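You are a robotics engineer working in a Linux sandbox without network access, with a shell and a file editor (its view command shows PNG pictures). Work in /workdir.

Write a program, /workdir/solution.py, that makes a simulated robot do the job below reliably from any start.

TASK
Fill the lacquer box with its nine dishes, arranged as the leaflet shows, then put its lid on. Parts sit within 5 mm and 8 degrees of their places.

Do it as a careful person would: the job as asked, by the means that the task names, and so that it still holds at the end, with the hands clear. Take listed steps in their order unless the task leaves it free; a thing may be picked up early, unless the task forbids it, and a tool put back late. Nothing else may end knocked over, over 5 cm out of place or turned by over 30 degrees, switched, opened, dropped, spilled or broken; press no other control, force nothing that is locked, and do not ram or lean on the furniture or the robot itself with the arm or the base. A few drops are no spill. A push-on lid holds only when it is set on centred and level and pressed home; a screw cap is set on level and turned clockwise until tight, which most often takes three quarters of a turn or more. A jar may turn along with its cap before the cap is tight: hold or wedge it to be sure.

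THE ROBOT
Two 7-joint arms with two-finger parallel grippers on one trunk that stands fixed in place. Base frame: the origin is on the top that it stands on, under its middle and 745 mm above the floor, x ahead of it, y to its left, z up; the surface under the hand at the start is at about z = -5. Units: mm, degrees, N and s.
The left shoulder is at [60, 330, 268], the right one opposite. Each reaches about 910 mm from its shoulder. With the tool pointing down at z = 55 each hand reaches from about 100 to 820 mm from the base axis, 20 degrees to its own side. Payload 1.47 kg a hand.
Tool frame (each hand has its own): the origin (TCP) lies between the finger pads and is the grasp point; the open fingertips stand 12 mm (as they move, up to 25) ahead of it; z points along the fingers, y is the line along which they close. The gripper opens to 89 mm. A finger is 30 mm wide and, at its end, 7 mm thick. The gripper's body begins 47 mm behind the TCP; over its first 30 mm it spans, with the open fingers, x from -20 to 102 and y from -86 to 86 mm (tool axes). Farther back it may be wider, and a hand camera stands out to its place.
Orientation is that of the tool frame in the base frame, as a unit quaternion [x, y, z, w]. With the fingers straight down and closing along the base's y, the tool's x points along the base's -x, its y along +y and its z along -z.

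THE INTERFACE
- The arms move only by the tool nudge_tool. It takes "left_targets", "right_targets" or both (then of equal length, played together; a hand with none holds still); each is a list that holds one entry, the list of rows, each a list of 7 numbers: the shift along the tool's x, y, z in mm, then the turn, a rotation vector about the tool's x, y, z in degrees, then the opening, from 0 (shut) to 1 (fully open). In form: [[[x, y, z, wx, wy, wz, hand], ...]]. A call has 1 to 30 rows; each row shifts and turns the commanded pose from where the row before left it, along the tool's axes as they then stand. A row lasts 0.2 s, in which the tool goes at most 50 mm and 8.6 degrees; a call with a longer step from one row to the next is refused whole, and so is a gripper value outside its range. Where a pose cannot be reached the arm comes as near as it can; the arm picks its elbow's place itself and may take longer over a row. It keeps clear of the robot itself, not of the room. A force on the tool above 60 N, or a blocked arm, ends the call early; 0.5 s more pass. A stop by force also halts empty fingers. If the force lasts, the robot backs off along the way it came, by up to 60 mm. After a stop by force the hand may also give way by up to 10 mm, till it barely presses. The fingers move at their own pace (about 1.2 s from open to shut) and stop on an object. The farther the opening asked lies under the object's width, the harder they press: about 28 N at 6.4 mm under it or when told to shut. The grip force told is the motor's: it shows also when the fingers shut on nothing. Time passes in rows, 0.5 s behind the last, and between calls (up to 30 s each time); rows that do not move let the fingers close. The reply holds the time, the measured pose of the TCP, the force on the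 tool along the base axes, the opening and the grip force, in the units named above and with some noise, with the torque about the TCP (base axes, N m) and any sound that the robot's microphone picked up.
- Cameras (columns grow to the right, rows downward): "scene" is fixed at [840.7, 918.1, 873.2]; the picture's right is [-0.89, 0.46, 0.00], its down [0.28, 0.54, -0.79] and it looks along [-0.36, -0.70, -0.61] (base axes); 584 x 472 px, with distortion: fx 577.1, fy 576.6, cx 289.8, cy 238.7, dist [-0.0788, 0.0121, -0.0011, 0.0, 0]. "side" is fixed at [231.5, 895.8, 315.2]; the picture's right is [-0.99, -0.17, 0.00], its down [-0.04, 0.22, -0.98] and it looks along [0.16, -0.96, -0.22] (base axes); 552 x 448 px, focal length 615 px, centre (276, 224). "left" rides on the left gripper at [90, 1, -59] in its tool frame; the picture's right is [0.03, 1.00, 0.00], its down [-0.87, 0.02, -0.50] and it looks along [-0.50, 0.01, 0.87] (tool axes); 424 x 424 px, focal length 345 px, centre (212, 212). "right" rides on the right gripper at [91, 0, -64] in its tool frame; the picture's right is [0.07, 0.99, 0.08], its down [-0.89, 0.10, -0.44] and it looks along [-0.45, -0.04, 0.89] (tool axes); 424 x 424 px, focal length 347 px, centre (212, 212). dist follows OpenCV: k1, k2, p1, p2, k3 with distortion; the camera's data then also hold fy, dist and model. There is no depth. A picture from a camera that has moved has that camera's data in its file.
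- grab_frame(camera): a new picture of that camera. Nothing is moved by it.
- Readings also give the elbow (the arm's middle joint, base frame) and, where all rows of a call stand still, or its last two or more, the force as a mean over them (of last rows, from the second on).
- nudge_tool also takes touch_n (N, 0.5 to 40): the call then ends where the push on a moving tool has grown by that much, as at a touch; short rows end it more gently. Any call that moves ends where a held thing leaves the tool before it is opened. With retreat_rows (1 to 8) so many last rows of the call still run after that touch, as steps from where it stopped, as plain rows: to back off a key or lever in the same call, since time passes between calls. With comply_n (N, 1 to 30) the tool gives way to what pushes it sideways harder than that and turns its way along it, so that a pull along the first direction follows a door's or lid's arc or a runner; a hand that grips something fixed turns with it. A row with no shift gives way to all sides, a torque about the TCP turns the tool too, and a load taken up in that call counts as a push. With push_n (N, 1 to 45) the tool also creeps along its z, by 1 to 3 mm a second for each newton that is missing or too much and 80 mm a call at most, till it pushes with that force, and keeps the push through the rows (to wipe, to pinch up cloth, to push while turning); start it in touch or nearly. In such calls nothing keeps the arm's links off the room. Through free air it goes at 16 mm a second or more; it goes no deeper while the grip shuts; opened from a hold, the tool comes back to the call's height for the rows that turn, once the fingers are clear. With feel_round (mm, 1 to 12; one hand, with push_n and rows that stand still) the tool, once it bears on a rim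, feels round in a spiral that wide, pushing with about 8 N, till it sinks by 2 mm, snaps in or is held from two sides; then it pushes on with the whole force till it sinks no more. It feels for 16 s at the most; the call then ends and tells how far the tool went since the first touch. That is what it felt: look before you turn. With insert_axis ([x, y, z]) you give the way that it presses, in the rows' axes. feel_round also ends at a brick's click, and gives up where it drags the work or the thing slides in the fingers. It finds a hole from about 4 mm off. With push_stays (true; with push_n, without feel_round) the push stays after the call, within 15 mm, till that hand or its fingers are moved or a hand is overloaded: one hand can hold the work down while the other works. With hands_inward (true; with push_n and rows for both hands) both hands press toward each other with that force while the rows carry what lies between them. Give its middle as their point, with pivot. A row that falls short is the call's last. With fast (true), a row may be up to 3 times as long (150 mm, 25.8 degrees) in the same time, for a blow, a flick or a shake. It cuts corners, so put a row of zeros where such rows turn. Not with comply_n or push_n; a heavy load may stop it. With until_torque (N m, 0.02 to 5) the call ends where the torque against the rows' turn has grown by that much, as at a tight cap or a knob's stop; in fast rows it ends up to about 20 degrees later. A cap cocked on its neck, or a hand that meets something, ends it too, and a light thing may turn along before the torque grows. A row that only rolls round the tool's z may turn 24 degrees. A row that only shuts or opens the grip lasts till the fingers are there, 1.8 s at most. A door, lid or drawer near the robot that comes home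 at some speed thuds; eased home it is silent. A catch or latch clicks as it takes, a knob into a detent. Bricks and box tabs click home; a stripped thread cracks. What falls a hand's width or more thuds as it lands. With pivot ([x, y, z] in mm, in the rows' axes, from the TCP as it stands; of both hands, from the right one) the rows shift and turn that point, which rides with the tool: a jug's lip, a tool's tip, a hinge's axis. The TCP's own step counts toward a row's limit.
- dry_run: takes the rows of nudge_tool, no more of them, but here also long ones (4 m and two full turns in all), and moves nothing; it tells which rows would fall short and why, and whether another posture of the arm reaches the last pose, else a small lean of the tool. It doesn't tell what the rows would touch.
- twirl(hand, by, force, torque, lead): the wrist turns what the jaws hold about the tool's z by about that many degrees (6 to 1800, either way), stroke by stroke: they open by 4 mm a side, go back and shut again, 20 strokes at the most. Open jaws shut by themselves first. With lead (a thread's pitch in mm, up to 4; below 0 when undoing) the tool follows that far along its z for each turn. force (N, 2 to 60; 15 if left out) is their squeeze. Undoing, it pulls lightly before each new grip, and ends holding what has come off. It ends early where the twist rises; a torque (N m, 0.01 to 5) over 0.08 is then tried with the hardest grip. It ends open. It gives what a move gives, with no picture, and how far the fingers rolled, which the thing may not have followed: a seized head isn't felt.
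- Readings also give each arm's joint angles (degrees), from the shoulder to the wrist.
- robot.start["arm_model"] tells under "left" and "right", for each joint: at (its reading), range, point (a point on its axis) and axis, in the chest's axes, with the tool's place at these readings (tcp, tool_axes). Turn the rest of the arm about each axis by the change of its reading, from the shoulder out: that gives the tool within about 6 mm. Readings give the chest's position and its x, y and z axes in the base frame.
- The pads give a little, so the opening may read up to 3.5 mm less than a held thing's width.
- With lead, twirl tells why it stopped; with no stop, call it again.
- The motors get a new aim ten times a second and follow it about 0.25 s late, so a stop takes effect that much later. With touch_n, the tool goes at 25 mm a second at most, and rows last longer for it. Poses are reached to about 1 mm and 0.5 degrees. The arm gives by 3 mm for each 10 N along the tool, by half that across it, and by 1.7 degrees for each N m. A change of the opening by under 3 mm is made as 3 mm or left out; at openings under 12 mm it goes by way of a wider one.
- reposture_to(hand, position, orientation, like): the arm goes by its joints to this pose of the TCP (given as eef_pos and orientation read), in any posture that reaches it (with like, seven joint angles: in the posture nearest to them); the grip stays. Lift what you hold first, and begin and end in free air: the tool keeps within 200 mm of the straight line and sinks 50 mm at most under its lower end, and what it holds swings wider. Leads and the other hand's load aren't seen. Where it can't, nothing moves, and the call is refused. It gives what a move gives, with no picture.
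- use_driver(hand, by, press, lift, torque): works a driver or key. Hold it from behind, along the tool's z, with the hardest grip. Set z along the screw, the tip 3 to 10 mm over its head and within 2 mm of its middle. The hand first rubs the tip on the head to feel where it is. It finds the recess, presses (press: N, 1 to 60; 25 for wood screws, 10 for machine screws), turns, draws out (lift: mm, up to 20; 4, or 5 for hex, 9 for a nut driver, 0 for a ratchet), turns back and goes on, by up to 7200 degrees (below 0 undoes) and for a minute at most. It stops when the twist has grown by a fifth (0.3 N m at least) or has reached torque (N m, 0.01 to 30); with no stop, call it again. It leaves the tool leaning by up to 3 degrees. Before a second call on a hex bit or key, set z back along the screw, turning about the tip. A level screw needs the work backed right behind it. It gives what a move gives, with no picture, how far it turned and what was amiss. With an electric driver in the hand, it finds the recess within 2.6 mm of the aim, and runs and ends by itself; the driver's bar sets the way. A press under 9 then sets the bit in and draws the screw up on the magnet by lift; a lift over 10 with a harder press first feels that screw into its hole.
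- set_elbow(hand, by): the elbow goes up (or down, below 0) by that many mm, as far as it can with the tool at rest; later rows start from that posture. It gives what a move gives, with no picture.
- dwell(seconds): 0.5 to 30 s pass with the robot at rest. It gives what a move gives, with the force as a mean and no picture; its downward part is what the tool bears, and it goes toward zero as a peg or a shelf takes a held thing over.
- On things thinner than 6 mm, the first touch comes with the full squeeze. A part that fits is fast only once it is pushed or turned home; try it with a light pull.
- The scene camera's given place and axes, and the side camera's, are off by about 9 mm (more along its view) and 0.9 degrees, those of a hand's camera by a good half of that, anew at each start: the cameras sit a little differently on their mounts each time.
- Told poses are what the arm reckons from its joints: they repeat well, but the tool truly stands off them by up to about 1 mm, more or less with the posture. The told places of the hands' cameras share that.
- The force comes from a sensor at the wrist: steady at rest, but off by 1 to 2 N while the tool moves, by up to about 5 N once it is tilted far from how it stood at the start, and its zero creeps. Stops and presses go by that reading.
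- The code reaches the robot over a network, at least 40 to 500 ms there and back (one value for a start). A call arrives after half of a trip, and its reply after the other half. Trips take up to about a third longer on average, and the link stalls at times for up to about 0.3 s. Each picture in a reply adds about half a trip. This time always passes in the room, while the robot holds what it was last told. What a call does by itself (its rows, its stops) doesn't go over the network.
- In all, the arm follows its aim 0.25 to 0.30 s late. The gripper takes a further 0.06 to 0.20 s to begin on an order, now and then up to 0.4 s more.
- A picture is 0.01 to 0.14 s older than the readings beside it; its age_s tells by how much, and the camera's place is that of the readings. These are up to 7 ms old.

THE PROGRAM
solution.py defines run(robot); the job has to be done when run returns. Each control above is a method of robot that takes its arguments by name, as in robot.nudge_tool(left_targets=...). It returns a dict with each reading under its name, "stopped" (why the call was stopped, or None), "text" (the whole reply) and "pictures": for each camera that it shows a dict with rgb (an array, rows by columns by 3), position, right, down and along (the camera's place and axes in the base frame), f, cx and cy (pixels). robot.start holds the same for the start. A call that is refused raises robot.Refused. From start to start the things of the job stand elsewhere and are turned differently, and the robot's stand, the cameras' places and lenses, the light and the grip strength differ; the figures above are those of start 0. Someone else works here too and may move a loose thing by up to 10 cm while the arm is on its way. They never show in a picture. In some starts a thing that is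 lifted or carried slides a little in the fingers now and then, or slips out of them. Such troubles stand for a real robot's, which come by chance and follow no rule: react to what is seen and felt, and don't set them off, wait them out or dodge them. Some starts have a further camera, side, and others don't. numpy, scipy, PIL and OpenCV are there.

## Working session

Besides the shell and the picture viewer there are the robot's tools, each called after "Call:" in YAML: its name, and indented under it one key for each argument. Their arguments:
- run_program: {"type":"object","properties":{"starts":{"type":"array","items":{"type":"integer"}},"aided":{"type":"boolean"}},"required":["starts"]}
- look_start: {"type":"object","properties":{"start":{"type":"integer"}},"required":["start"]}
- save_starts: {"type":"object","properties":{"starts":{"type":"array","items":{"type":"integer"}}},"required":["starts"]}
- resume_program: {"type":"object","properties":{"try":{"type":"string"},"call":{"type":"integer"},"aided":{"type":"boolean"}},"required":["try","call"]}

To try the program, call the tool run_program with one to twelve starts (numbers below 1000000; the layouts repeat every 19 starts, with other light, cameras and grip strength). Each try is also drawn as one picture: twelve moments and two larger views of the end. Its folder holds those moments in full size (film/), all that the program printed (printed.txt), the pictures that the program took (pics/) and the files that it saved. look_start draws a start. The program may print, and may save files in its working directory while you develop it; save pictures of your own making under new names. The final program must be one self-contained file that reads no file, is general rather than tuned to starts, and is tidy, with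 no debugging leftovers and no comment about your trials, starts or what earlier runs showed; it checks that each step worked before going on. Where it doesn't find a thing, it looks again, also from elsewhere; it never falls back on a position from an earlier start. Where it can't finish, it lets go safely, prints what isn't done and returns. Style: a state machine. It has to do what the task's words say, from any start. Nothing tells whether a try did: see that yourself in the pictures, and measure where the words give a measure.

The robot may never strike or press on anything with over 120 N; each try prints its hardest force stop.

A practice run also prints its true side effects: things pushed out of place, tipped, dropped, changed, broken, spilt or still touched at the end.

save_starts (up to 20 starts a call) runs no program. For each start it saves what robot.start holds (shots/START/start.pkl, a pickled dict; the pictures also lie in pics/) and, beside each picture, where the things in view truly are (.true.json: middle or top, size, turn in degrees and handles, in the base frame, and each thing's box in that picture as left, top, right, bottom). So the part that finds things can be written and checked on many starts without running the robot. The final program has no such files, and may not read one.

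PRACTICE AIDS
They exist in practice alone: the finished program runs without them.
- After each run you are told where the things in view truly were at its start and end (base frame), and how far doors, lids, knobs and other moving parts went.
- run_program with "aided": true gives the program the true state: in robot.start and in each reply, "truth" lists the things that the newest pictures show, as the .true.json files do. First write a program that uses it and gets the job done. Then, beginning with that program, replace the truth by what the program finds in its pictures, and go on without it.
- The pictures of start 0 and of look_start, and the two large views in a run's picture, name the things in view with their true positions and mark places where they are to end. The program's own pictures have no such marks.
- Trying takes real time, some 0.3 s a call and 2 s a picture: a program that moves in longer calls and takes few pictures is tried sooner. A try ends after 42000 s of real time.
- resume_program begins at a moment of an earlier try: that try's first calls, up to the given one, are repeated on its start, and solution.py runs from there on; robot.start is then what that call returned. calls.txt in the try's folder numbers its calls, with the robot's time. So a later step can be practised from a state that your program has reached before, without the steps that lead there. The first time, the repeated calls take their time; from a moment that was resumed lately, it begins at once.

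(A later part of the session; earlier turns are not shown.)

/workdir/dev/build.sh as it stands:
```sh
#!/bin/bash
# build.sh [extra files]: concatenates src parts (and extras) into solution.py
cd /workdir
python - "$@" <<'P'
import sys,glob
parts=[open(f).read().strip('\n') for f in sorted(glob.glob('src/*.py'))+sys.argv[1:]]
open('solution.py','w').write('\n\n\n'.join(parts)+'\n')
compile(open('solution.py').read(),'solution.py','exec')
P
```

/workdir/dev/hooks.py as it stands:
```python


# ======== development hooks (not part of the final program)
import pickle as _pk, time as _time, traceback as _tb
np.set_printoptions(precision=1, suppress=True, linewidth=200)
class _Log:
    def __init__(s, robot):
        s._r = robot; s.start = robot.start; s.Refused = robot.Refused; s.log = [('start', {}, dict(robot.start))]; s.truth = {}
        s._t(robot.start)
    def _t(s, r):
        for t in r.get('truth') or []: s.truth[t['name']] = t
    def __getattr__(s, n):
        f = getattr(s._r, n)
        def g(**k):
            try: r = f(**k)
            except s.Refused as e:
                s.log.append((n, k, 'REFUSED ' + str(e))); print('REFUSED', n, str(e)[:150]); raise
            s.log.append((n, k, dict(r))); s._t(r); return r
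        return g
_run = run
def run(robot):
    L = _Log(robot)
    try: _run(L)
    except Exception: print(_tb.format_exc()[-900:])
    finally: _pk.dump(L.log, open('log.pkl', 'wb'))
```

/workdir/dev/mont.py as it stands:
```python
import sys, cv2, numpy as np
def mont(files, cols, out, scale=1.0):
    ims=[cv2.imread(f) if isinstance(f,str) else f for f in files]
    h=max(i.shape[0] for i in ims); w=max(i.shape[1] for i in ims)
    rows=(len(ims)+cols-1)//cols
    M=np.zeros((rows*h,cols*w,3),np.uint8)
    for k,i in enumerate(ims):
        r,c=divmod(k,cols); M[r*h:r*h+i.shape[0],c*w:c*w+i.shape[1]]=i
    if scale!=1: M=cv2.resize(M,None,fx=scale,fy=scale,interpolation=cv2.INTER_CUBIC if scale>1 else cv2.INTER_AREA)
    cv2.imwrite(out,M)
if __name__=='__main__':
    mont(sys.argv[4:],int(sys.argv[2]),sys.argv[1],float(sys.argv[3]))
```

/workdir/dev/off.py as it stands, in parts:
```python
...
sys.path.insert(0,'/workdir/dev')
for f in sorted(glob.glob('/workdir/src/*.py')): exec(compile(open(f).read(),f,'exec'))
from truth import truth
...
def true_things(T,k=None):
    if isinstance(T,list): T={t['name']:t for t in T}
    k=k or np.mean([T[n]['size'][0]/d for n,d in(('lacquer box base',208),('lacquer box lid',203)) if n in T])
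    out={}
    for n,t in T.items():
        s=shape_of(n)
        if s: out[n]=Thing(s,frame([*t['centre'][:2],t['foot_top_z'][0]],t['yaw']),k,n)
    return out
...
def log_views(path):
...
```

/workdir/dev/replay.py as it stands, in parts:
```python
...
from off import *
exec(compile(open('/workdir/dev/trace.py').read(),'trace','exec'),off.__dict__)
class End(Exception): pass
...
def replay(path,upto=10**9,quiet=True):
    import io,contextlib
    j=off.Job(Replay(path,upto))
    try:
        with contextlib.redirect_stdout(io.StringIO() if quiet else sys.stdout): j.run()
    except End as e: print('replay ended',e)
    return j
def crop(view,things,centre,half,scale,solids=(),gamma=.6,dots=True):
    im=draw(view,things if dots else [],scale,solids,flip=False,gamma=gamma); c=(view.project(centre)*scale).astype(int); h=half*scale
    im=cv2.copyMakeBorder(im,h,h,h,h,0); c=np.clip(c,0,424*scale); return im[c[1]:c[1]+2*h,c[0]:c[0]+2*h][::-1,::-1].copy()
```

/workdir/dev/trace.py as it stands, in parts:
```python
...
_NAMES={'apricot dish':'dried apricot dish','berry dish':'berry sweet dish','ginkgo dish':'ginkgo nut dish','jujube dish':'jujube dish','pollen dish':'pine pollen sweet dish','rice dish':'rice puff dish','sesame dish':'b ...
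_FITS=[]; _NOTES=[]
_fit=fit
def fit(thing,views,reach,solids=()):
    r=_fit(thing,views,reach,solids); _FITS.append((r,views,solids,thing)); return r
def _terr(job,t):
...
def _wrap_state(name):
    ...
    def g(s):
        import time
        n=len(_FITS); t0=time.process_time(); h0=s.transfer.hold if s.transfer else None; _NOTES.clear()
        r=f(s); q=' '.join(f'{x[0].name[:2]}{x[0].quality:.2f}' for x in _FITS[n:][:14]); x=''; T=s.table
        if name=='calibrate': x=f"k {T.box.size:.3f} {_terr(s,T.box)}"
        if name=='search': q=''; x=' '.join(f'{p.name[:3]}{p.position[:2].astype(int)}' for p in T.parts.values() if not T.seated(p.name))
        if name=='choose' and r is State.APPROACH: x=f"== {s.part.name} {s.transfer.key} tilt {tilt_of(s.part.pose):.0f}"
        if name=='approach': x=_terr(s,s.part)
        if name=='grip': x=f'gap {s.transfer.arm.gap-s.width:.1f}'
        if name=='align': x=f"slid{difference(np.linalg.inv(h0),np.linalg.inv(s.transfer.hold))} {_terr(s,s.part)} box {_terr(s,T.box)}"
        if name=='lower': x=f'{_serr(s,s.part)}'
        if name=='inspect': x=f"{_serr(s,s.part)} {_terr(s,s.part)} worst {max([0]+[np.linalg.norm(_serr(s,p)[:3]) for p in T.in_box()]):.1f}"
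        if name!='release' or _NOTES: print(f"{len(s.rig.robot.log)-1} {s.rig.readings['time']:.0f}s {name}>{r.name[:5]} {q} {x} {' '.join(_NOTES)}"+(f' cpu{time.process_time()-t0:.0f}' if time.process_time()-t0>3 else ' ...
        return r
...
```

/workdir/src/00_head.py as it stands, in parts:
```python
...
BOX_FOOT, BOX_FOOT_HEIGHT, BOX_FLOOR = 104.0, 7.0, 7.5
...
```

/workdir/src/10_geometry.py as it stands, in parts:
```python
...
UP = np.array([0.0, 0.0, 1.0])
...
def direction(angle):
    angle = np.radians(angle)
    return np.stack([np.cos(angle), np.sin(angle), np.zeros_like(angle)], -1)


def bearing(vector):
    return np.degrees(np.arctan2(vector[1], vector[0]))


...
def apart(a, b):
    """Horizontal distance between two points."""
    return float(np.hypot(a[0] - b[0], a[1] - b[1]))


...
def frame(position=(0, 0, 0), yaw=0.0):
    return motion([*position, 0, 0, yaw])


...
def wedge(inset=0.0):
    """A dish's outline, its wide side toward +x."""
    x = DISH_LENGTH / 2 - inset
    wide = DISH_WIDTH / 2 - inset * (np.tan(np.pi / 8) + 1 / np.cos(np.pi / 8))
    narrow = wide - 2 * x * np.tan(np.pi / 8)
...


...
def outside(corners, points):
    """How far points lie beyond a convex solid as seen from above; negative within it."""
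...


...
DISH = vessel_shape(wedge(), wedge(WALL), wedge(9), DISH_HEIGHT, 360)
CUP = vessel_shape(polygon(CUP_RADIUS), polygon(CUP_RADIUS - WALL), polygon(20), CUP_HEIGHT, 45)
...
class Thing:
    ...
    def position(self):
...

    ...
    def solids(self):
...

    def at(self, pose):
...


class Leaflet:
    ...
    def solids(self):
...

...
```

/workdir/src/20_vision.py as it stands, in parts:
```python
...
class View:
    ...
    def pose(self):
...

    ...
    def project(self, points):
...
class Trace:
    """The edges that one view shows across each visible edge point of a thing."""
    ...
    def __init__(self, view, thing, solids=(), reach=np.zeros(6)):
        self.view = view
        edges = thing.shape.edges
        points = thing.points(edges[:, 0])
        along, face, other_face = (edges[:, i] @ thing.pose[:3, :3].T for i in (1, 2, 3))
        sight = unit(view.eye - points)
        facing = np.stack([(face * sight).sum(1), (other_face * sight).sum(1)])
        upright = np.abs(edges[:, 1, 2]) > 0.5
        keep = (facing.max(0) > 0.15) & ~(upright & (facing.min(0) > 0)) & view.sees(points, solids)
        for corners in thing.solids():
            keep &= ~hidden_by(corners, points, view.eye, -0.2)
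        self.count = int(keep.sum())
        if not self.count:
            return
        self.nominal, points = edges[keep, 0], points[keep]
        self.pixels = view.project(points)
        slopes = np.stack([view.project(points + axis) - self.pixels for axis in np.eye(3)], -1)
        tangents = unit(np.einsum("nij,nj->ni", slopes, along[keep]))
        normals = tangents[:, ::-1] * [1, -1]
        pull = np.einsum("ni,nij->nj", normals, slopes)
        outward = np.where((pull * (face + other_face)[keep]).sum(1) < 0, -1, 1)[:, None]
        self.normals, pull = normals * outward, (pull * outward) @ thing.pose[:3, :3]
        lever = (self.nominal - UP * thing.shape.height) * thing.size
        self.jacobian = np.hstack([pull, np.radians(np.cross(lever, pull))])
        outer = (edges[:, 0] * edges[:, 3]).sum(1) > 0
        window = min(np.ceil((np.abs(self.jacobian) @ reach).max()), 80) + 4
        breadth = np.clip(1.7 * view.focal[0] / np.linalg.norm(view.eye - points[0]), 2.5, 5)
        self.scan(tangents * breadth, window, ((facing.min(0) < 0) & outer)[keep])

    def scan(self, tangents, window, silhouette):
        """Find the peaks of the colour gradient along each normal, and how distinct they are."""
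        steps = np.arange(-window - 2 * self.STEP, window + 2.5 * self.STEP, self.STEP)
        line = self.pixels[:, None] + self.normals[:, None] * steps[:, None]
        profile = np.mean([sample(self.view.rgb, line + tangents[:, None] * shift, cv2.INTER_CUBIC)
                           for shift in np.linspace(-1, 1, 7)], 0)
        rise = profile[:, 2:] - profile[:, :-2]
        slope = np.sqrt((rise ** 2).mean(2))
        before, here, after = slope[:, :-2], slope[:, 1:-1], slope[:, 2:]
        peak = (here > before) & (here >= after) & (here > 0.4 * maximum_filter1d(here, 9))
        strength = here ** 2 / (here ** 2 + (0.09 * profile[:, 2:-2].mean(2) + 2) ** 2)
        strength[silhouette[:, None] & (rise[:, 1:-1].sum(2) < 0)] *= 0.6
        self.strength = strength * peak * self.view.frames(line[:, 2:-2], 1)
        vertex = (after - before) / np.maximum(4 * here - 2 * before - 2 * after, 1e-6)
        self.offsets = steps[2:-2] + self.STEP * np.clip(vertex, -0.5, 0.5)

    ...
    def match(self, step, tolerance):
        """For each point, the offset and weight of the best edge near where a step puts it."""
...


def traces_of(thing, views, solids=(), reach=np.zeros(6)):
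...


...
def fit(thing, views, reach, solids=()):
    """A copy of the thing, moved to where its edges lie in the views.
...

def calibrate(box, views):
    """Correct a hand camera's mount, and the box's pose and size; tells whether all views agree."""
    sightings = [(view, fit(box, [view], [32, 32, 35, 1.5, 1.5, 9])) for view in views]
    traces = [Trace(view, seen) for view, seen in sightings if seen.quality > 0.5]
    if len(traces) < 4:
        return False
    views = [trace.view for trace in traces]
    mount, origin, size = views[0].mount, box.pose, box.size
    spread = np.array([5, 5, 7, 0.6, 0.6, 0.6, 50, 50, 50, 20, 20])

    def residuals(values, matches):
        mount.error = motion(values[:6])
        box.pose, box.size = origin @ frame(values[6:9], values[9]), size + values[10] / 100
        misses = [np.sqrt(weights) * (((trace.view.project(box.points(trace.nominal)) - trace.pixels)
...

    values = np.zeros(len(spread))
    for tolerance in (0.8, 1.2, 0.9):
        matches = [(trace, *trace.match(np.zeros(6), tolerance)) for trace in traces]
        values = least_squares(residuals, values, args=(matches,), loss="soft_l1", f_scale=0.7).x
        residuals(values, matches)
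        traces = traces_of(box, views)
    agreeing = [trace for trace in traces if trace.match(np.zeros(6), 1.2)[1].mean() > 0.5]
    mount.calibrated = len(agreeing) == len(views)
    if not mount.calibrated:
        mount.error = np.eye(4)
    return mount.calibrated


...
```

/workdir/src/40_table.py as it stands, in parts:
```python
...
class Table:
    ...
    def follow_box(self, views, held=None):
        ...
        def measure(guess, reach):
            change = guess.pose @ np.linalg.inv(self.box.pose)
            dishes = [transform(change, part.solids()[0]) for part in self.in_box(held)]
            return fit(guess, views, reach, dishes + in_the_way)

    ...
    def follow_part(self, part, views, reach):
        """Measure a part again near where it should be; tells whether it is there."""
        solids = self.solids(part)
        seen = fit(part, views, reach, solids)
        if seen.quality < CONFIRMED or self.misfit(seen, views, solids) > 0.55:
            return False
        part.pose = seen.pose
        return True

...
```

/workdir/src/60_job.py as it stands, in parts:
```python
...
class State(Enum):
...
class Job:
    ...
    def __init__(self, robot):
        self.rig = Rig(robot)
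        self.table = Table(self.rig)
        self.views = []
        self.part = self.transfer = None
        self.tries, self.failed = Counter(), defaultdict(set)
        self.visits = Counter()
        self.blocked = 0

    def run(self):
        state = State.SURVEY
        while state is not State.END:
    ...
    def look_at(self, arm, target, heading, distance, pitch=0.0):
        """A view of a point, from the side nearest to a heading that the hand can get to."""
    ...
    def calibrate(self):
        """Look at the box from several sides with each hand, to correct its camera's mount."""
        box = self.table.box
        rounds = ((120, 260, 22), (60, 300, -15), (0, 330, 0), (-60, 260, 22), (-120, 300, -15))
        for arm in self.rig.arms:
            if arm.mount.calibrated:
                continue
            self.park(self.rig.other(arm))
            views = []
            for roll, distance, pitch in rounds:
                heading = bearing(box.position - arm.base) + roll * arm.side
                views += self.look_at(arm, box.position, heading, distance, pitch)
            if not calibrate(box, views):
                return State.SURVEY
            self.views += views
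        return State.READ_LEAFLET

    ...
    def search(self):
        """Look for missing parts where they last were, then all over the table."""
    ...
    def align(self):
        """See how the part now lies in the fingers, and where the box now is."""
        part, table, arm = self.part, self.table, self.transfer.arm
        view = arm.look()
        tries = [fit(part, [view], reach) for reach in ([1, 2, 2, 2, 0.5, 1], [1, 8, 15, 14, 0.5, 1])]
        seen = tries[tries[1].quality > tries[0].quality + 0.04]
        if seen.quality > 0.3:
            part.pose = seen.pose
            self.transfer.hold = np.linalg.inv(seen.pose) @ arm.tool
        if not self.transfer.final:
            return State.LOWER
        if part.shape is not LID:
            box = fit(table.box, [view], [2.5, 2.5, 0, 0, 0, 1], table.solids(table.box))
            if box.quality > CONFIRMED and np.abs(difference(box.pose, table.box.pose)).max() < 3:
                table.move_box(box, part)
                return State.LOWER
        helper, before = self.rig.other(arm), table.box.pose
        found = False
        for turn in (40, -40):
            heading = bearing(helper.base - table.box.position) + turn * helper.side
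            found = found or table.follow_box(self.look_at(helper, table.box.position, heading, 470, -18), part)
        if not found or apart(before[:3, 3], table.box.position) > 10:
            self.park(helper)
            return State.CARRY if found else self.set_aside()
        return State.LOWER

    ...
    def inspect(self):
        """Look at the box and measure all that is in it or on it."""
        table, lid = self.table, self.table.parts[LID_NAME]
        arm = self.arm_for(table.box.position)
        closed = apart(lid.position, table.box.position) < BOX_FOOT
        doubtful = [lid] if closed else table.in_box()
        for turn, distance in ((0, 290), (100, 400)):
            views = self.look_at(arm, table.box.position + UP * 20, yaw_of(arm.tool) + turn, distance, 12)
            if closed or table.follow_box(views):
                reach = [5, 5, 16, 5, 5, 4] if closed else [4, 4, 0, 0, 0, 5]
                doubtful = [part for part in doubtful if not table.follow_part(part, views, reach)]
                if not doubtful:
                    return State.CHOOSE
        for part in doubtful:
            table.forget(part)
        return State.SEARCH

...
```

```bash
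cd /workdir && cat > dev/ed.py <<'E'
def sub(f,a,b,n=1):
    f='/workdir/src/'+{'head':'00_head','geo':'10_geometry','vis':'20_vision','arm':'30_arm','table':'40_table','plan':'50_plan','job':'60_job'}[f]+'.py' if '/' not in f else f
    s=open(f).read(); assert s.count(a)>=1,(f,a); assert n==0 or s.count(a)==n,(s.count(a),a); open(f,'w').write(s.replace(a,b))
def between(f,a,z,b):
    f='/workdir/src/'+{'head':'00_head','geo':'10_geometry','vis':'20_vision','arm':'30_arm','table':'40_table','plan':'50_plan','job':'60_job'}[f]+'.py'
    s=open(f).read(); i=s.index(a); j=s.index(z,i+1) if z else len(s); open(f,'w').write(s[:i]+b+s[j:])
E
cd dev; python - <<'E'
from ed import *
sub('job','''            views = []
            for roll, distance, pitch in rounds:
                heading = bearing(box.position - arm.base) + roll * arm.side
                views += self.look_at(arm, box.position, heading, distance, pitch)
            if not calibrate(box, views):
                return State.SURVEY
            self.views += views
''','''            for roll, distance, pitch in rounds:
                heading = bearing(box.position - arm.base) + roll * arm.side
                self.views += self.look_at(arm, box.position, heading, distance, pitch)
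            if not calibrate(box, [view for view in self.views if view.mount is arm.mount]):
                return State.SURVEY
''')
sub('vis','''    traces = [Trace(view, seen) for view, seen in sightings if seen.quality > 0.5]
    if len(traces) < 4:
''','''    traces = [Trace(view, seen) for view, seen in sightings if seen.quality > 0.55]
    traces = [trace for trace in traces if trace.count > 100]
    if len(traces) < 5:
''')
sub('vis',"mount.calibrated = len(agreeing) == len(views)","mount.calibrated = len(agreeing) >= max(5, len(views) - 1)")
E
cat > t.py <<'E'
from replay import *
j=replay('012_start32',170); ims=[]
F=[f for f in off._FITS if f[0].name[:3] in('pol','wal')]
W=[f for f in F if f[0].name[:3]=='wal']
for r,V,sol,g in [F[0],F[1],W[0],W[1]]:
    sc=3 if np.linalg.norm(V[0].eye-r.position)<160 else 5
    ims+=[crop(V[0],[r],r.position+UP*20,390//sc,sc,sol)]
mont(ims,2,'/workdir/view/a.png')
E
python t.py
```

```text
replay ended 171 nudge_tool
```

View /workdir/view/a.png

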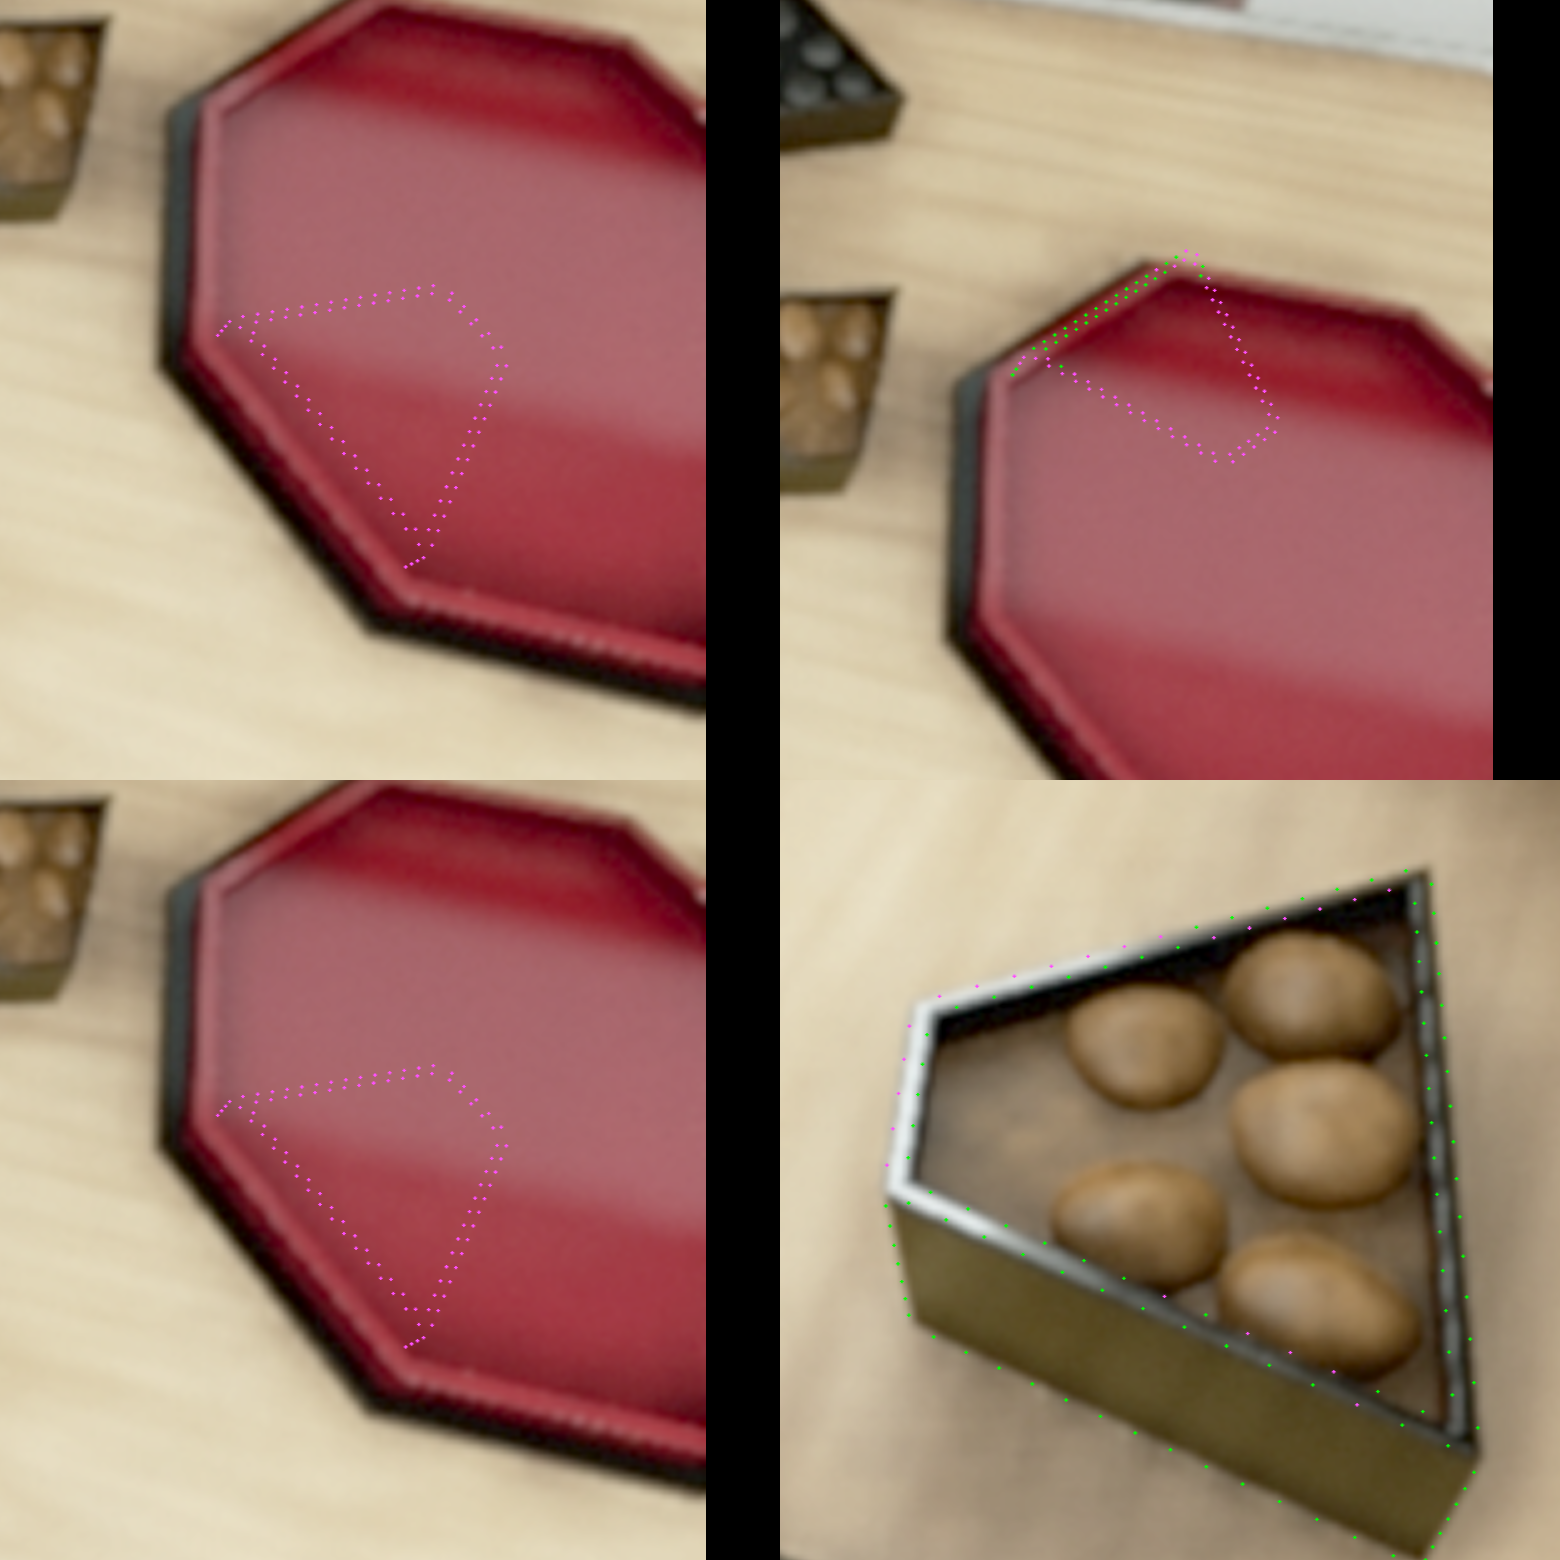

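```bash
cd /workdir/dev && python - <<'E'
from ed import *
sub('/workdir/dev/trace.py',"_FITS.append((r,views,solids,thing)); return r","c=r.at(r.pose); c.quality=r.quality; c.reach=reach; c.truth=dict(_CUR.get('truth',{})); c.state=_CUR.get('state'); _FITS.append((c,list(views),solids,thing.at(thing.pose))); return r")
sub('/workdir/dev/trace.py',"_FITS=[];","_CUR={}; _FITS=[];")
sub('/workdir/dev/trace.py',"        import time\n","        import time\n        _CUR.update(truth=s.rig.robot.truth,state=name)\n")
E
cat > t.py <<'E'
from replay import *
j=replay('012_start32',170); import collections
print(j.table.box.size)
A=collections.defaultdict(list)
for r,V,sol,g in off._FITS:
    if r.shape is not off.DISH or r.state not in('approach','align','inspect'): continue
    for t in traces_of(r,V,sol):
        o,w=t.match(np.zeros(6),1.5); n=t.nominal; px=np.linalg.norm(t.jacobian[:,:2],axis=1)
        cls=np.where(n[:,2]<.1,'bot',np.where(n[:,2]<31.9,'ver',np.where(outside(wedge(),n)>-1,'out','in ')))
        side=np.where(n[:,0]>26.9,'wide',np.where(n[:,0]<-26.9,'narr','side'))
        for c,s,oo,ww,p in zip(cls,side,o,w,px):
            if ww>.3: A[V[0].mount is j.rig.arms[0].mount,r.state,c].append((oo,oo/p))
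for k in sorted(A): print(k[0],k[1],k[2],len(A[k]),np.median(A[k],0),np.std(A[k],0))
E
python t.py
```

```text
replay ended 171 nudge_tool
0.9984058073171813
False align bot 112 [-0.06 -0.02] [0.17 0.06]
False align in  312 [0.08 0.02] [0.76 0.27]
False align out 222 [-0.34 -0.11] [0.46 0.2 ]
False align ver 78 [0.11 0.03] [0.16 0.05]
False approach bot 56 [0.09 0.05] [0.15 0.08]
False approach in  165 [-0.48 -0.26] [0.7  0.32]
False approach out 196 [0.01 0.01] [0.43 0.2 ]
False approach ver 56 [0.17 0.07] [0.18 0.08]
False inspect in  571 [-0.16 -0.12] [0.56 0.41]
False inspect out 455 [0.07 0.06] [0.71 0.5 ]
False inspect ver 6 [-0.06 -0.04] [0.85 0.6 ]
True align bot 54 [-0.27 -0.12] [0.39 0.17]
True align in  82 [-0.06 -0.02] [0.49 0.19]
True align out 118 [-0.08 -0.03] [0.29 0.15]
True align ver 38 [0.13 0.04] [0.26 0.1 ]
True approach bot 28 [-0.52 -0.31] [0.15 0.09]
True approach in  88 [0.04 0.02] [0.76 0.49]
True approach out 89 [-0. -0.] [0.52 0.29]
True approach ver 28 [-0.33 -0.16] [0.24 0.13]
True inspect in  91 [-0.07 -0.06] [0.48 0.41]
True inspect out 63 [-0.24 -0.18] [1.07 0.96]
```

```bash
cd /workdir/dev && python - <<'E'
from ed import *
sub('vis','''        pull = np.einsum("ni,nij->nj", normals, slopes)
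        outward = np.where((pull * (face + other_face)[keep]).sum(1) < 0, -1, 1)[:, None]
        self.normals, pull = normals * outward, (pull * outward) @ thing.pose[:3, :3]
''','''        pull = np.einsum("ni,nij->nj", normals, slopes) @ thing.pose[:3, :3]
        off_the_wall = (edges[keep, 2] + edges[keep, 3]) * [1, 1, 0]
        sign = np.where((pull * off_the_wall).sum(1, keepdims=True) < 0, -1, 1)
        self.normals, pull = normals * sign, pull * sign
''')
sub('vis',"((facing.min(0) < 0) & outer)[keep])","((facing.min(0) < 0) & outer)[keep], thing.shape in (DISH, CUP))")
sub('vis',"def scan(self, tangents, window, silhouette):","def scan(self, tangents, window, silhouette, black):")
sub('vis','''        self.strength = strength * peak''','''        if black:
            chroma = np.ptp(profile, axis=2)
            fading = (chroma[:, 1:-3] - chroma[:, 3:-1]) / (here + 2)
            strength *= np.clip(1.5 - 2.5 * fading, 0, 1)
        self.strength = strength * peak''')
E
cat > ev.py <<'E'
"""evaluate in-box fits against the truth, on logged pictures"""
from off import *
def load(path):
    V=log_views(path); b=true_things(V[19].truth)['lacquer box base']
    for cam in('left','right'):
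        g=b.at(b.pose); assert calibrate(g,[v for v in V[:20] if v.cam==cam])
    return V,g
def inbox(path,tight=1.2,show=True):
    V,g=load(path); out=[]; rng=np.random.default_rng(0)
    for v in V[20:]:
        TT=true_things(v.truth,g.size); b=TT['lacquer box base']; l=TT['lacquer box lid']
        if not(250<np.linalg.norm(v.eye-b.position)<340 and np.abs(v.project(b.position)-212).max()<60 and v.gap>80) or apart(l.position,b.position)<150: continue
        P=[t for t in TT.values() if t.shape in(DISH,CUP) and apart(t.position,b.position)<80]; b.pose[2,3]=g.position[2]
        for t in P: t.pose[2,3]=g.position[2]+BOX_FLOOR*g.size
        for t in P:
            sol=b.solids()+[s for o in P if o is not t for s in o.solids()]
            s=t.at(t.pose@frame([*rng.normal(0,.5,2),0])); a=fit(s,[v],[tight,tight,0,0,0,1.5],sol); w=fit(s,[v],[5,5,0,0,0,5],sol)
            x=fit(t.at(t.pose@frame(direction(rng.uniform(0,360))*5)),[v],[tight,tight,0,0,0,1.5],sol)
            out.append((apart(a.position,t.position),a.quality,apart(w.position,t.position),w.quality,apart(x.position,t.position),x.quality))
            if show and max(out[-1][0],out[-1][2])>2: print(v.i,v.cam,t.name[:8],np.array(out[-1]))
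    o=np.array(out); print(path,len(o),'mean',o.mean(0),'max',o.max(0),'min',o.min(0),'gain',np.percentile(o[:,3]-o[:,5],[0,10,50]))
if __name__=='__main__': inbox(sys.argv[1])
E
python ev.py 012_start32
```

```text
120 right dried ap [1.66 0.65 2.59 0.68 2.13 0.56]
154 right berry sw [0.75 0.8  3.02 0.8  2.05 0.58]
262 right walnut d [2.58 0.74 2.09 0.78 1.99 0.68]
280 right rice puf [0.42 0.59 3.02 0.63 3.1  0.63]
280 right berry sw [1.83 0.8  2.02 0.82 4.   0.53]
297 right jujube d [1.15 0.77 2.27 0.8  3.67 0.53]
297 right ginkgo n [2.07 0.77 1.69 0.76 2.75 0.6 ]
297 right dried ap [1.06 0.8  2.89 0.77 4.85 0.61]
297 right black se [2.02 0.73 1.99 0.71 3.91 0.44]
314 right dried ap [1.23 0.67 4.83 0.54 3.83 0.55]
314 right walnut d [1.64 0.87 2.73 0.93 3.52 0.7 ]
012_start32 43 mean [1.29 0.75 1.66 0.76 3.76 0.56] max [2.58 0.89 4.83 0.93 6.22 0.8 ] min [0.42 0.59 0.41 0.54 1.45 0.34] gain [-0.01  0.04  0.2 ]
```

```bash
cd /workdir/dev && python - <<'E'
from ed import *
sub('vis','''def calibrate(box, views):''','''def refit(thing, views, reach, solids=()):
    """Like fit, but the thing stays close to its known pose unless another fits clearly better."""
    near, far = (fit(thing, views, within, solids) for within in (np.minimum(reach, 1.2), reach))
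    return far if far.quality > near.quality + 0.07 else near


def calibrate(box, views):''')
sub('table',"seen = fit(part, views, reach, solids)","seen = refit(part, views, reach, solids)")
sub('table',"return fit(guess, views, reach, dishes + in_the_way)","return refit(guess, views, reach, dishes + in_the_way)")
sub('job','''        tries = [fit(part, [view], reach) for reach in ([1, 2, 2, 2, 0.5, 1], [1, 8, 15, 14, 0.5, 1])]
        seen = tries[tries[1].quality > tries[0].quality + 0.04]
''','''        seen = refit(part, [view], [1, 8, 15, 14, 0.5, 1])
''')
sub('job',"((0, 290), (100, 400))","((0, 255), (100, 400))")
sub('/workdir/dev/trace.py',"if name!='release' or _NOTES: print(","if _NOTES or (name,r.name) not in(('release','INSPECT'),('grip','CARRY'),('carry','ALIGN')): _out(")
sub('/workdir/dev/trace.py',"_CUR={};","_out=print; _CUR={};")
sub('/workdir/dev/hooks.py',"    L = _Log(robot)\n","    global _out\n    L = _Log(robot); _f = open('trace.txt', 'w'); _out = lambda s: print(s, file=_f, flush=True)\n")
E
cat > sm.py <<'E'
"""summary of traces: only the unusual lines"""
import sys,glob,re
NORMAL={'survey>CALIB','read_leaflet>SEARC','approach>GRIP','align>LOWER','lower>RELEA','inspect>CHOOS','choose>FINIS','finish>END','choose>APPRO','calibrate>READ_'}
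for d in sorted(glob.glob(f'/workdir/runs/{sys.argv[1]}*')):
    try: L=open(d+'/trace.txt').read().splitlines()
    except FileNotFoundError: print(d,'no trace'); continue
    print('##',d.split('/')[-1],L[-1].split()[1],'picks',sum('==' in l for l in L),open(d+'/printed.txt').read().strip()[-110:].replace('\n',' | '))
    first=True; n=0
    for l in L:
        t=l.split()[2]; q=[float(x) for x in re.findall(r'(?<![\[\d.-])(?:[a-z]{2}| )(0\.\d\d) ',l)]
        odd=t not in NORMAL or '!' in l or 'False' in l
        if t=='search>CHOOS' and first: odd='!' in l; first=False
        m=re.search(r'slid\[(.*?)\]',l)
        if m and max(abs(float(x)) for x in m[1].split())>2: odd=True
        for m in re.findall(r'terr\[(.*?)\]',l):
            if max(abs(float(x)) for x in m.split())>2.4: odd=True
        if odd:
            n+=1
            if n<=int(sys.argv[2] if len(sys.argv)>2 else 8): print('  ',re.sub(r' +',' ',l)[:210])
E
cd ..; dev/build.sh dev/trace.py dev/hooks.py
```

```text
(no output)
```

Call:
run_program:
  starts: [38,39,40,41,42,43,44,45]
  aided: true

```text
start 38: the program ran to its end; ended at 743 s after 323 calls; force stops 0; side effects: none; picture: runs/013_start38/film.png
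truly, at the start (base frame, mm): lacquer box base middle [337.0, -26.0, 5.0], turned 89.0 degrees; jujube dish middle [424.0, -316.0, 11.0], turned -143.0 degrees; rice puff dish middle [287.0, 300.0, 11.0], turned 54.0 degrees; ginkgo nut dish middle [268.0, -454.0, 11.0], turned 146.0 degrees; dried apricot dish middle [533.0, 83.0, 11.0], turned -8.0 degrees; black sesame sweet dish middle [385.0, -445.0, 11.0], turned 151.0 degrees; pine pollen sweet dish middle [377.0, 123.0, 11.0], turned 71.0 degrees; berry sweet dish middle [144.0, 171.0, 11.0], turned -34.0 degrees; walnut dish middle [197.0, -267.0, 11.0], turned -73.0 degrees; pine nut cup middle [478.0, -182.0, 18.0], turned -113.0 degrees; lacquer box lid middle [546.0, 302.0, 34.0], turned -16.0 degrees; lacquer box leaflet middle [721.0, -132.0, 118.0], turned -98.0 degrees
truly, at the end (base frame, mm): lacquer box base middle [337.0, -26.0, 5.0], turned 89.0 degrees; jujube dish middle [424.0, -316.0, 11.0], turned -143.0 degrees; rice puff dish middle [287.0, 300.0, 11.0], turned 54.0 degrees; ginkgo nut dish middle [268.0, -454.0, 11.0], turned 146.0 degrees; dried apricot dish middle [533.0, 83.0, 11.0], turned -8.0 degrees; black sesame sweet dish middle [396.0, -27.0, 18.0], turned -1.0 degrees; pine pollen sweet dish middle [380.0, 14.0, 18.0], turned 44.0 degrees; berry sweet dish middle [144.0, 171.0, 11.0], turned -34.0 degrees; walnut dish middle [197.0, -267.0, 11.0], turned -73.0 degrees; pine nut cup middle [478.0, -182.0, 18.0], turned -113.0 degrees; lacquer box lid middle [546.0, 302.0, 34.0], turned -16.0 degrees
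Found no way to put the apricot dish in its place.
Not in place: lid, pine nut cup, apricot dish, berry dish, ginkgo dish, jujube dish, rice dish, walnut dish

start 39: the program ran to its end; ended at 513 s after 219 calls; force stops 0; side effects: none; picture: runs/013_start39/film.png
truly, at the start (base frame, mm): lacquer box base middle [412.0, 49.0, 2.0], turned -106.0 degrees; jujube dish middle [356.0, 567.0, 7.0], turned 159.0 degrees; rice puff dish middle [385.0, -204.0, 7.0], turned 1.0 degrees; ginkgo nut dish middle [278.0, 205.0, 7.0], turned 142.0 degrees; dried apricot dish middle [320.0, -127.0, 7.0], turned 16.0 degrees; black sesame sweet dish middle [280.0, 397.0, 7.0], turned -177.0 degrees; pine pollen sweet dish middle [200.0, -220.0, 7.0], turned 40.0 degrees; berry sweet dish middle [230.0, 97.0, 7.0], turned 68.0 degrees; walnut dish middle [201.0, 513.0, 7.0], turned -27.0 degrees; pine nut cup middle [120.0, -37.0, 15.0], turned 152.0 degrees; lacquer box lid middle [669.0, 461.0, 32.0], turned 141.0 degrees; lacquer box leaflet middle [642.0, -19.0, 122.0], turned -109.0 degrees
truly, at the end (base frame, mm): lacquer box base middle [412.0, 48.0, 2.0], turned -106.0 degrees; jujube dish middle [356.0, 65.0, 15.0], turned 163.0 degrees; rice puff dish middle [358.0, 18.0, 15.0], turned -151.0 degrees; ginkgo nut dish middle [396.0, -11.0, 15.0], turned -106.0 degrees; dried apricot dish middle [441.0, -6.0, 15.0], turned -62.0 degrees; black sesame sweet dish middle [470.0, 31.0, 15.0], turned -17.0 degrees; pine pollen sweet dish middle [466.0, 76.0, 15.0], turned 28.0 degrees; berry sweet dish middle [431.0, 106.0, 15.0], turned 74.0 degrees; walnut dish middle [382.0, 102.0, 15.0], turned 119.0 degrees; pine nut cup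 middle [120.0, -37.0, 15.0], turned 152.0 degrees; lacquer box lid middle [669.0, 461.0, 32.0], turned 141.0 degrees; shed crock middle [576.0, -531.0, 67.0], turned -134.0 degrees
Found no way to put the pine nut cup in its place.
Not in place: lid, pine nut cup

start 40: the program ran to its end; ended at 197 s after 96 calls; force stops 0; side effects: none; picture: runs/013_start40/film.png
truly, at the start (base frame, mm): lacquer box base middle [312.0, 219.0, 4.0], turned 102.0 degrees; jujube dish middle [245.0, 62.0, 9.0], turned 70.0 degrees; rice puff dish middle [205.0, -149.0, 9.0], turned 100.0 degrees; ginkgo nut dish middle [307.0, -38.0, 9.0], turned -97.0 degrees; dried apricot dish middle [120.0, 66.0, 9.0], turned 33.0 degrees; black sesame sweet dish middle [-13.0, 483.0, 9.0], turned -111.0 degrees; pine pollen sweet dish middle [114.0, 210.0, 9.0], turned -129.0 degrees; berry sweet dish middle [308.0, -154.0, 9.0], turned 74.0 degrees; walnut dish middle [187.0, 392.0, 9.0], turned -71.0 degrees; pine nut cup middle [346.0, 449.0, 17.0], turned -6.0 degrees; lacquer box lid middle [221.0, 681.0, 33.0], turned 39.0 degrees; lacquer box leaflet middle [536.0, 265.0, 136.0], turned -83.0 degrees
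truly, at the end (base frame, mm): lacquer box base middle [312.0, 219.0, 4.0], turned 102.0 degrees; jujube dish middle [245.0, 62.0, 9.0], turned 70.0 degrees; rice puff dish middle [205.0, -149.0, 9.0], turned 100.0 degrees; ginkgo nut dish middle [307.0, -38.0, 9.0], turned -97.0 degrees; dried apricot dish middle [120.0, 66.0, 9.0], turned 33.0 degrees; black sesame sweet dish middle [-13.0, 483.0, 9.0], turned -111.0 degrees; pine pollen sweet dish middle [114.0, 210.0, 9.0], turned -129.0 degrees; berry sweet dish middle [308.0, -154.0, 9.0], turned 74.0 degrees; walnut dish middle [187.0, 392.0, 9.0], turned -71.0 degrees; pine nut cup middle [346.0, 449.0, 17.0], turned -6.0 degrees; lacquer box lid middle [221.0, 681.0, 33.0], turned 39.0 degrees
Found no way to put the pollen dish in its place.
Not in place: lid, pine nut cup, apricot dish, berry dish, ginkgo dish, jujube dish, pollen dish, rice dish, sesame dish, walnut dish

start 41: the program ran to its end; ended at 175 s after 82 calls; force stops 0; side effects: none; picture: runs/013_start41/film.png
truly, at the start (base frame, mm): lacquer box base middle [349.0, -18.0, 5.0], turned -76.0 degrees; jujube dish middle [242.0, 227.0, 11.0], turned 145.0 degrees; rice puff dish middle [114.0, 64.0, 11.0], turned -33.0 degrees; ginkgo nut dish middle [360.0, 139.0, 11.0], turned 76.0 degrees; dried apricot dish middle [391.0, -190.0, 11.0], turned 123.0 degrees; black sesame sweet dish middle [148.0, -73.0, 11.0], turned -16.0 degrees; pine pollen sweet dish middle [229.0, -203.0, 11.0], turned 76.0 degrees; berry sweet dish middle [81.0, 198.0, 11.0], turned 121.0 degrees; walnut dish middle [484.0, -291.0, 11.0], turned 77.0 degrees; pine nut cup middle [291.0, -401.0, 18.0], turned -65.0 degrees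; lacquer box lid middle [385.0, 420.0, 34.0], turned 36.0 degrees; lacquer box leaflet middle [609.0, 68.0, 123.0], turned -84.0 degrees; shed crock middle [701.0, -417.0, 74.0], turned -64.0 degrees
truly, at the end (base frame, mm): lacquer box base middle [349.0, -18.0, 5.0], turned -76.0 degrees; jujube dish middle [242.0, 227.0, 11.0], turned 145.0 degrees; rice puff dish middle [114.0, 64.0, 11.0], turned -33.0 degrees; ginkgo nut dish middle [360.0, 139.0, 11.0], turned 76.0 degrees; dried apricot dish middle [391.0, -190.0, 11.0], turned 123.0 degrees; black sesame sweet dish middle [148.0, -73.0, 11.0], turned -16.0 degrees; pine pollen sweet dish middle [380.0, 33.0, 18.0], turned 59.0 degrees; berry sweet dish middle [81.0, 198.0, 11.0], turned 121.0 degrees; walnut dish middle [484.0, -291.0, 11.0], turned 77.0 degrees; pine nut cup middle [291.0, -401.0, 18.0], turned -65.0 degrees; lacquer box lid middle [385.0, 420.0, 34.0], turned 36.0 degrees
Found no way to put the sesame dish in its place.
Not in place: lid, pine nut cup, apricot dish, berry dish, ginkgo dish, jujube dish, rice dish, sesame dish, walnut dish

start 42: the program ran to its end; ended at 571 s after 285 calls; force stops 0; side effects: none; picture: runs/013_start42/film.png
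truly, at the start (base frame, mm): lacquer box base middle [417.0, -75.0, 6.0], turned -95.0 degrees; jujube dish middle [231.0, -283.0, 11.0], turned -107.0 degrees; rice puff dish middle [359.0, -244.0, 11.0], turned -105.0 degrees; ginkgo nut dish middle [258.0, 209.0, 11.0], turned 34.0 degrees; dried apricot dish middle [453.0, -284.0, 11.0], turned 60.0 degrees; black sesame sweet dish middle [505.0, 136.0, 11.0], turned 67.0 degrees; pine pollen sweet dish middle [204.0, -150.0, 11.0], turned 6.0 degrees; berry sweet dish middle [369.0, 177.0, 11.0], turned -11.0 degrees; walnut dish middle [270.0, 81.0, 11.0], turned 81.0 degrees; pine nut cup middle [471.0, -394.0, 19.0], turned 90.0 degrees; lacquer box lid middle [465.0, 388.0, 36.0], turned -133.0 degrees; lacquer box leaflet middle [673.0, -132.0, 125.0], turned -85.0 degrees; shed crock middle [749.0, -628.0, 68.0], turned -33.0 degrees
truly, at the end (base frame, mm): lacquer box base middle [417.0, -75.0, 6.0], turned -94.0 degrees; jujube dish middle [357.0, -72.0, 20.0], turned 176.0 degrees; rice puff dish middle [371.0, -117.0, 20.0], turned -140.0 degrees; ginkgo nut dish middle [413.0, -137.0, 20.0], turned -94.0 degrees; dried apricot dish middle [458.0, -121.0, 20.0], turned -49.0 degrees; black sesame sweet dish middle [479.0, -80.0, 20.0], turned -4.0 degrees; pine pollen sweet dish middle [464.0, -36.0, 20.0], turned 41.0 degrees; berry sweet dish middle [423.0, -15.0, 20.0], turned 85.0 degrees; walnut dish middle [377.0, -28.0, 20.0], turned 131.0 degrees; pine nut cup middle [417.0, -75.0, 27.0], turned 130.0 degrees; lacquer box lid middle [418.0, -76.0, 43.0], turned 175.0 degrees
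The box is filled and its lid is on.

start 43: the program ran to its end; ended at 1228 s after 1071 calls; force stops 0; side effects: none; picture: runs/013_start43/film.png
truly, at the start (base frame, mm): lacquer box base middle [468.0, -101.0, 4.0], turned -88.0 degrees; jujube dish middle [620.0, -253.0, 10.0], turned -129.0 degrees; rice puff dish middle [271.0, 151.0, 10.0], turned 106.0 degrees; ginkgo nut dish middle [329.0, -249.0, 10.0], turned 42.0 degrees; dried apricot dish middle [492.0, -312.0, 10.0], turned -34.0 degrees; black sesame sweet dish middle [498.0, -520.0, 10.0], turned -86.0 degrees; pine pollen sweet dish middle [227.0, 25.0, 10.0], turned -153.0 degrees; berry sweet dish middle [251.0, 275.0, 10.0], turned -59.0 degrees; walnut dish middle [460.0, 83.0, 10.0], turned -108.0 degrees; pine nut cup middle [205.0, -423.0, 18.0], turned -66.0 degrees; lacquer box lid middle [460.0, 346.0, 35.0], turned -84.0 degrees; lacquer box leaflet middle [741.0, -71.0, 134.0], turned -76.0 degrees
truly, at the end (base frame, mm): lacquer box base middle [471.0, -101.0, 4.0], turned -87.0 degrees; jujube dish middle [620.0, -253.0, 10.0], turned -129.0 degrees; rice puff dish middle [271.0, 151.0, 10.0], turned 106.0 degrees; ginkgo nut dish middle [475.0, -164.0, 18.0], turned -87.0 degrees; dried apricot dish middle [518.0, -142.0, 18.0], turned -42.0 degrees; black sesame sweet dish middle [533.0, -96.0, 18.0], turned 3.0 degrees; pine pollen sweet dish middle [512.0, -54.0, 18.0], turned 48.0 degrees; berry sweet dish middle [248.0, 280.0, 10.0], turned -60.0 degrees; walnut dish middle [460.0, 83.0, 10.0], turned -108.0 degrees; pine nut cup middle [205.0, -423.0, 18.0], turned -66.0 degrees; lacquer box lid middle [460.0, 346.0, 35.0], turned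 -84.0 degrees
REFUSED reposture_to it found no way there; nothing moved
REFUSED reposture_to it found no way there; nothing moved
REFUSED reposture_to it found no way there; nothing moved
Not found: apricot dish, ginkgo dish, pollen dish, sesame dish
Not in place: lid, pine nut cup, apricot dish, berry dish, ginkgo dish, jujube dish, pollen dish, rice dish, sesame dish, walnut dish

start 44: the program ran to its end; ended at 411 s after 207 calls; force stops 0; side effects: none; picture: runs/013_start44/film.png
truly, at the start (base frame, mm): lacquer box base middle [298.0, 14.0, 3.0], turned 79.0 degrees; jujube dish middle [243.0, 229.0, 9.0], turned -81.0 degrees; rice puff dish middle [259.0, 328.0, 9.0], turned 111.0 degrees; ginkgo nut dish middle [384.0, -307.0, 9.0], turned -82.0 degrees; dried apricot dish middle [258.0, -353.0, 9.0], turned 105.0 degrees; black sesame sweet dish middle [479.0, -395.0, 9.0], turned 116.0 degrees; pine pollen sweet dish middle [498.0, 38.0, 9.0], turned 163.0 degrees; berry sweet dish middle [526.0, 139.0, 9.0], turned 165.0 degrees; walnut dish middle [509.0, -84.0, 9.0], turned -9.0 degrees; pine nut cup middle [401.0, -209.0, 17.0], turned 160.0 degrees; lacquer box lid middle [550.0, 367.0, 35.0], turned -139.0 degrees; lacquer box leaflet middle [731.0, -97.0, 118.0], turned -86.0 degrees
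truly, at the end (base frame, mm): lacquer box base middle [298.0, 14.0, 3.0], turned 79.0 degrees; jujube dish middle [243.0, 229.0, 9.0], turned -81.0 degrees; rice puff dish middle [259.0, 328.0, 9.0], turned 111.0 degrees; ginkgo nut dish middle [384.0, -307.0, 9.0], turned -82.0 degrees; dried apricot dish middle [209.0, -372.0, 9.0], turned 102.0 degrees; black sesame sweet dish middle [362.0, 2.0, 18.0], turned -10.0 degrees; pine pollen sweet dish middle [352.0, 50.0, 18.0], turned 34.0 degrees; berry sweet dish middle [526.0, 139.0, 9.0], turned 165.0 degrees; walnut dish middle [509.0, -84.0, 9.0], turned -9.0 degrees; pine nut cup middle [401.0, -209.0, 17.0], turned 160.0 degrees; lacquer box lid middle [550.0, 367.0, 35.0], turned -139.0 degrees
REFUSED reposture_to it found no way there; nothing moved
REFUSED reposture_to it found no way there; nothing moved
Not found: apricot dish
REFUSED reposture_to it found no way there; nothing moved
Not in place: lid, pine nut cup, apricot dish, berry dish, ginkgo dish, jujube dish, rice dish, walnut dish

start 45: the program ran to its end; ended at 260 s after 119 calls; force stops 0; side effects: none; picture: runs/013_start45/film.png
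truly, at the start (base frame, mm): lacquer box base middle [343.0, 59.0, 11.0], turned -95.0 degrees; jujube dish middle [144.0, 166.0, 17.0], turned 18.0 degrees; rice puff dish middle [42.0, 142.0, 17.0], turned 60.0 degrees; ginkgo nut dish middle [77.0, -210.0, 17.0], turned 156.0 degrees; dried apricot dish middle [295.0, 458.0, 17.0], turned -43.0 degrees; black sesame sweet dish middle [284.0, 267.0, 17.0], turned 65.0 degrees; pine pollen sweet dish middle [465.0, 239.0, 17.0], turned -135.0 degrees; berry sweet dish middle [164.0, -183.0, 17.0], turned -33.0 degrees; walnut dish middle [398.0, -299.0, 17.0], turned 52.0 degrees; pine nut cup middle [153.0, 56.0, 25.0], turned 168.0 degrees; lacquer box lid middle [505.0, 430.0, 43.0], turned -173.0 degrees; lacquer box leaflet middle [625.0, -58.0, 126.0], turned -95.0 degrees
truly, at the end (base frame, mm): lacquer box base middle [343.0, 59.0, 11.0], turned -95.0 degrees; jujube dish middle [144.0, 166.0, 17.0], turned 18.0 degrees; rice puff dish middle [42.0, 142.0, 17.0], turned 60.0 degrees; dried apricot dish middle [386.0, 10.0, 25.0], turned -50.0 degrees; black sesame sweet dish middle [408.0, 54.0, 25.0], turned -5.0 degrees; pine pollen sweet dish middle [393.0, 100.0, 25.0], turned 40.0 degrees; berry sweet dish middle [164.0, -183.0, 17.0], turned -33.0 degrees; walnut dish middle [398.0, -299.0, 17.0], turned 52.0 degrees; pine nut cup middle [153.0, 56.0, 25.0], turned 168.0 degrees; lacquer box lid middle [505.0, 430.0, 43.0], turned -173.0 degrees
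Found no way to put the ginkgo dish in its place.
Not in place: lid, pine nut cup, berry dish, ginkgo dish, jujube dish, rice dish, walnut dish
```

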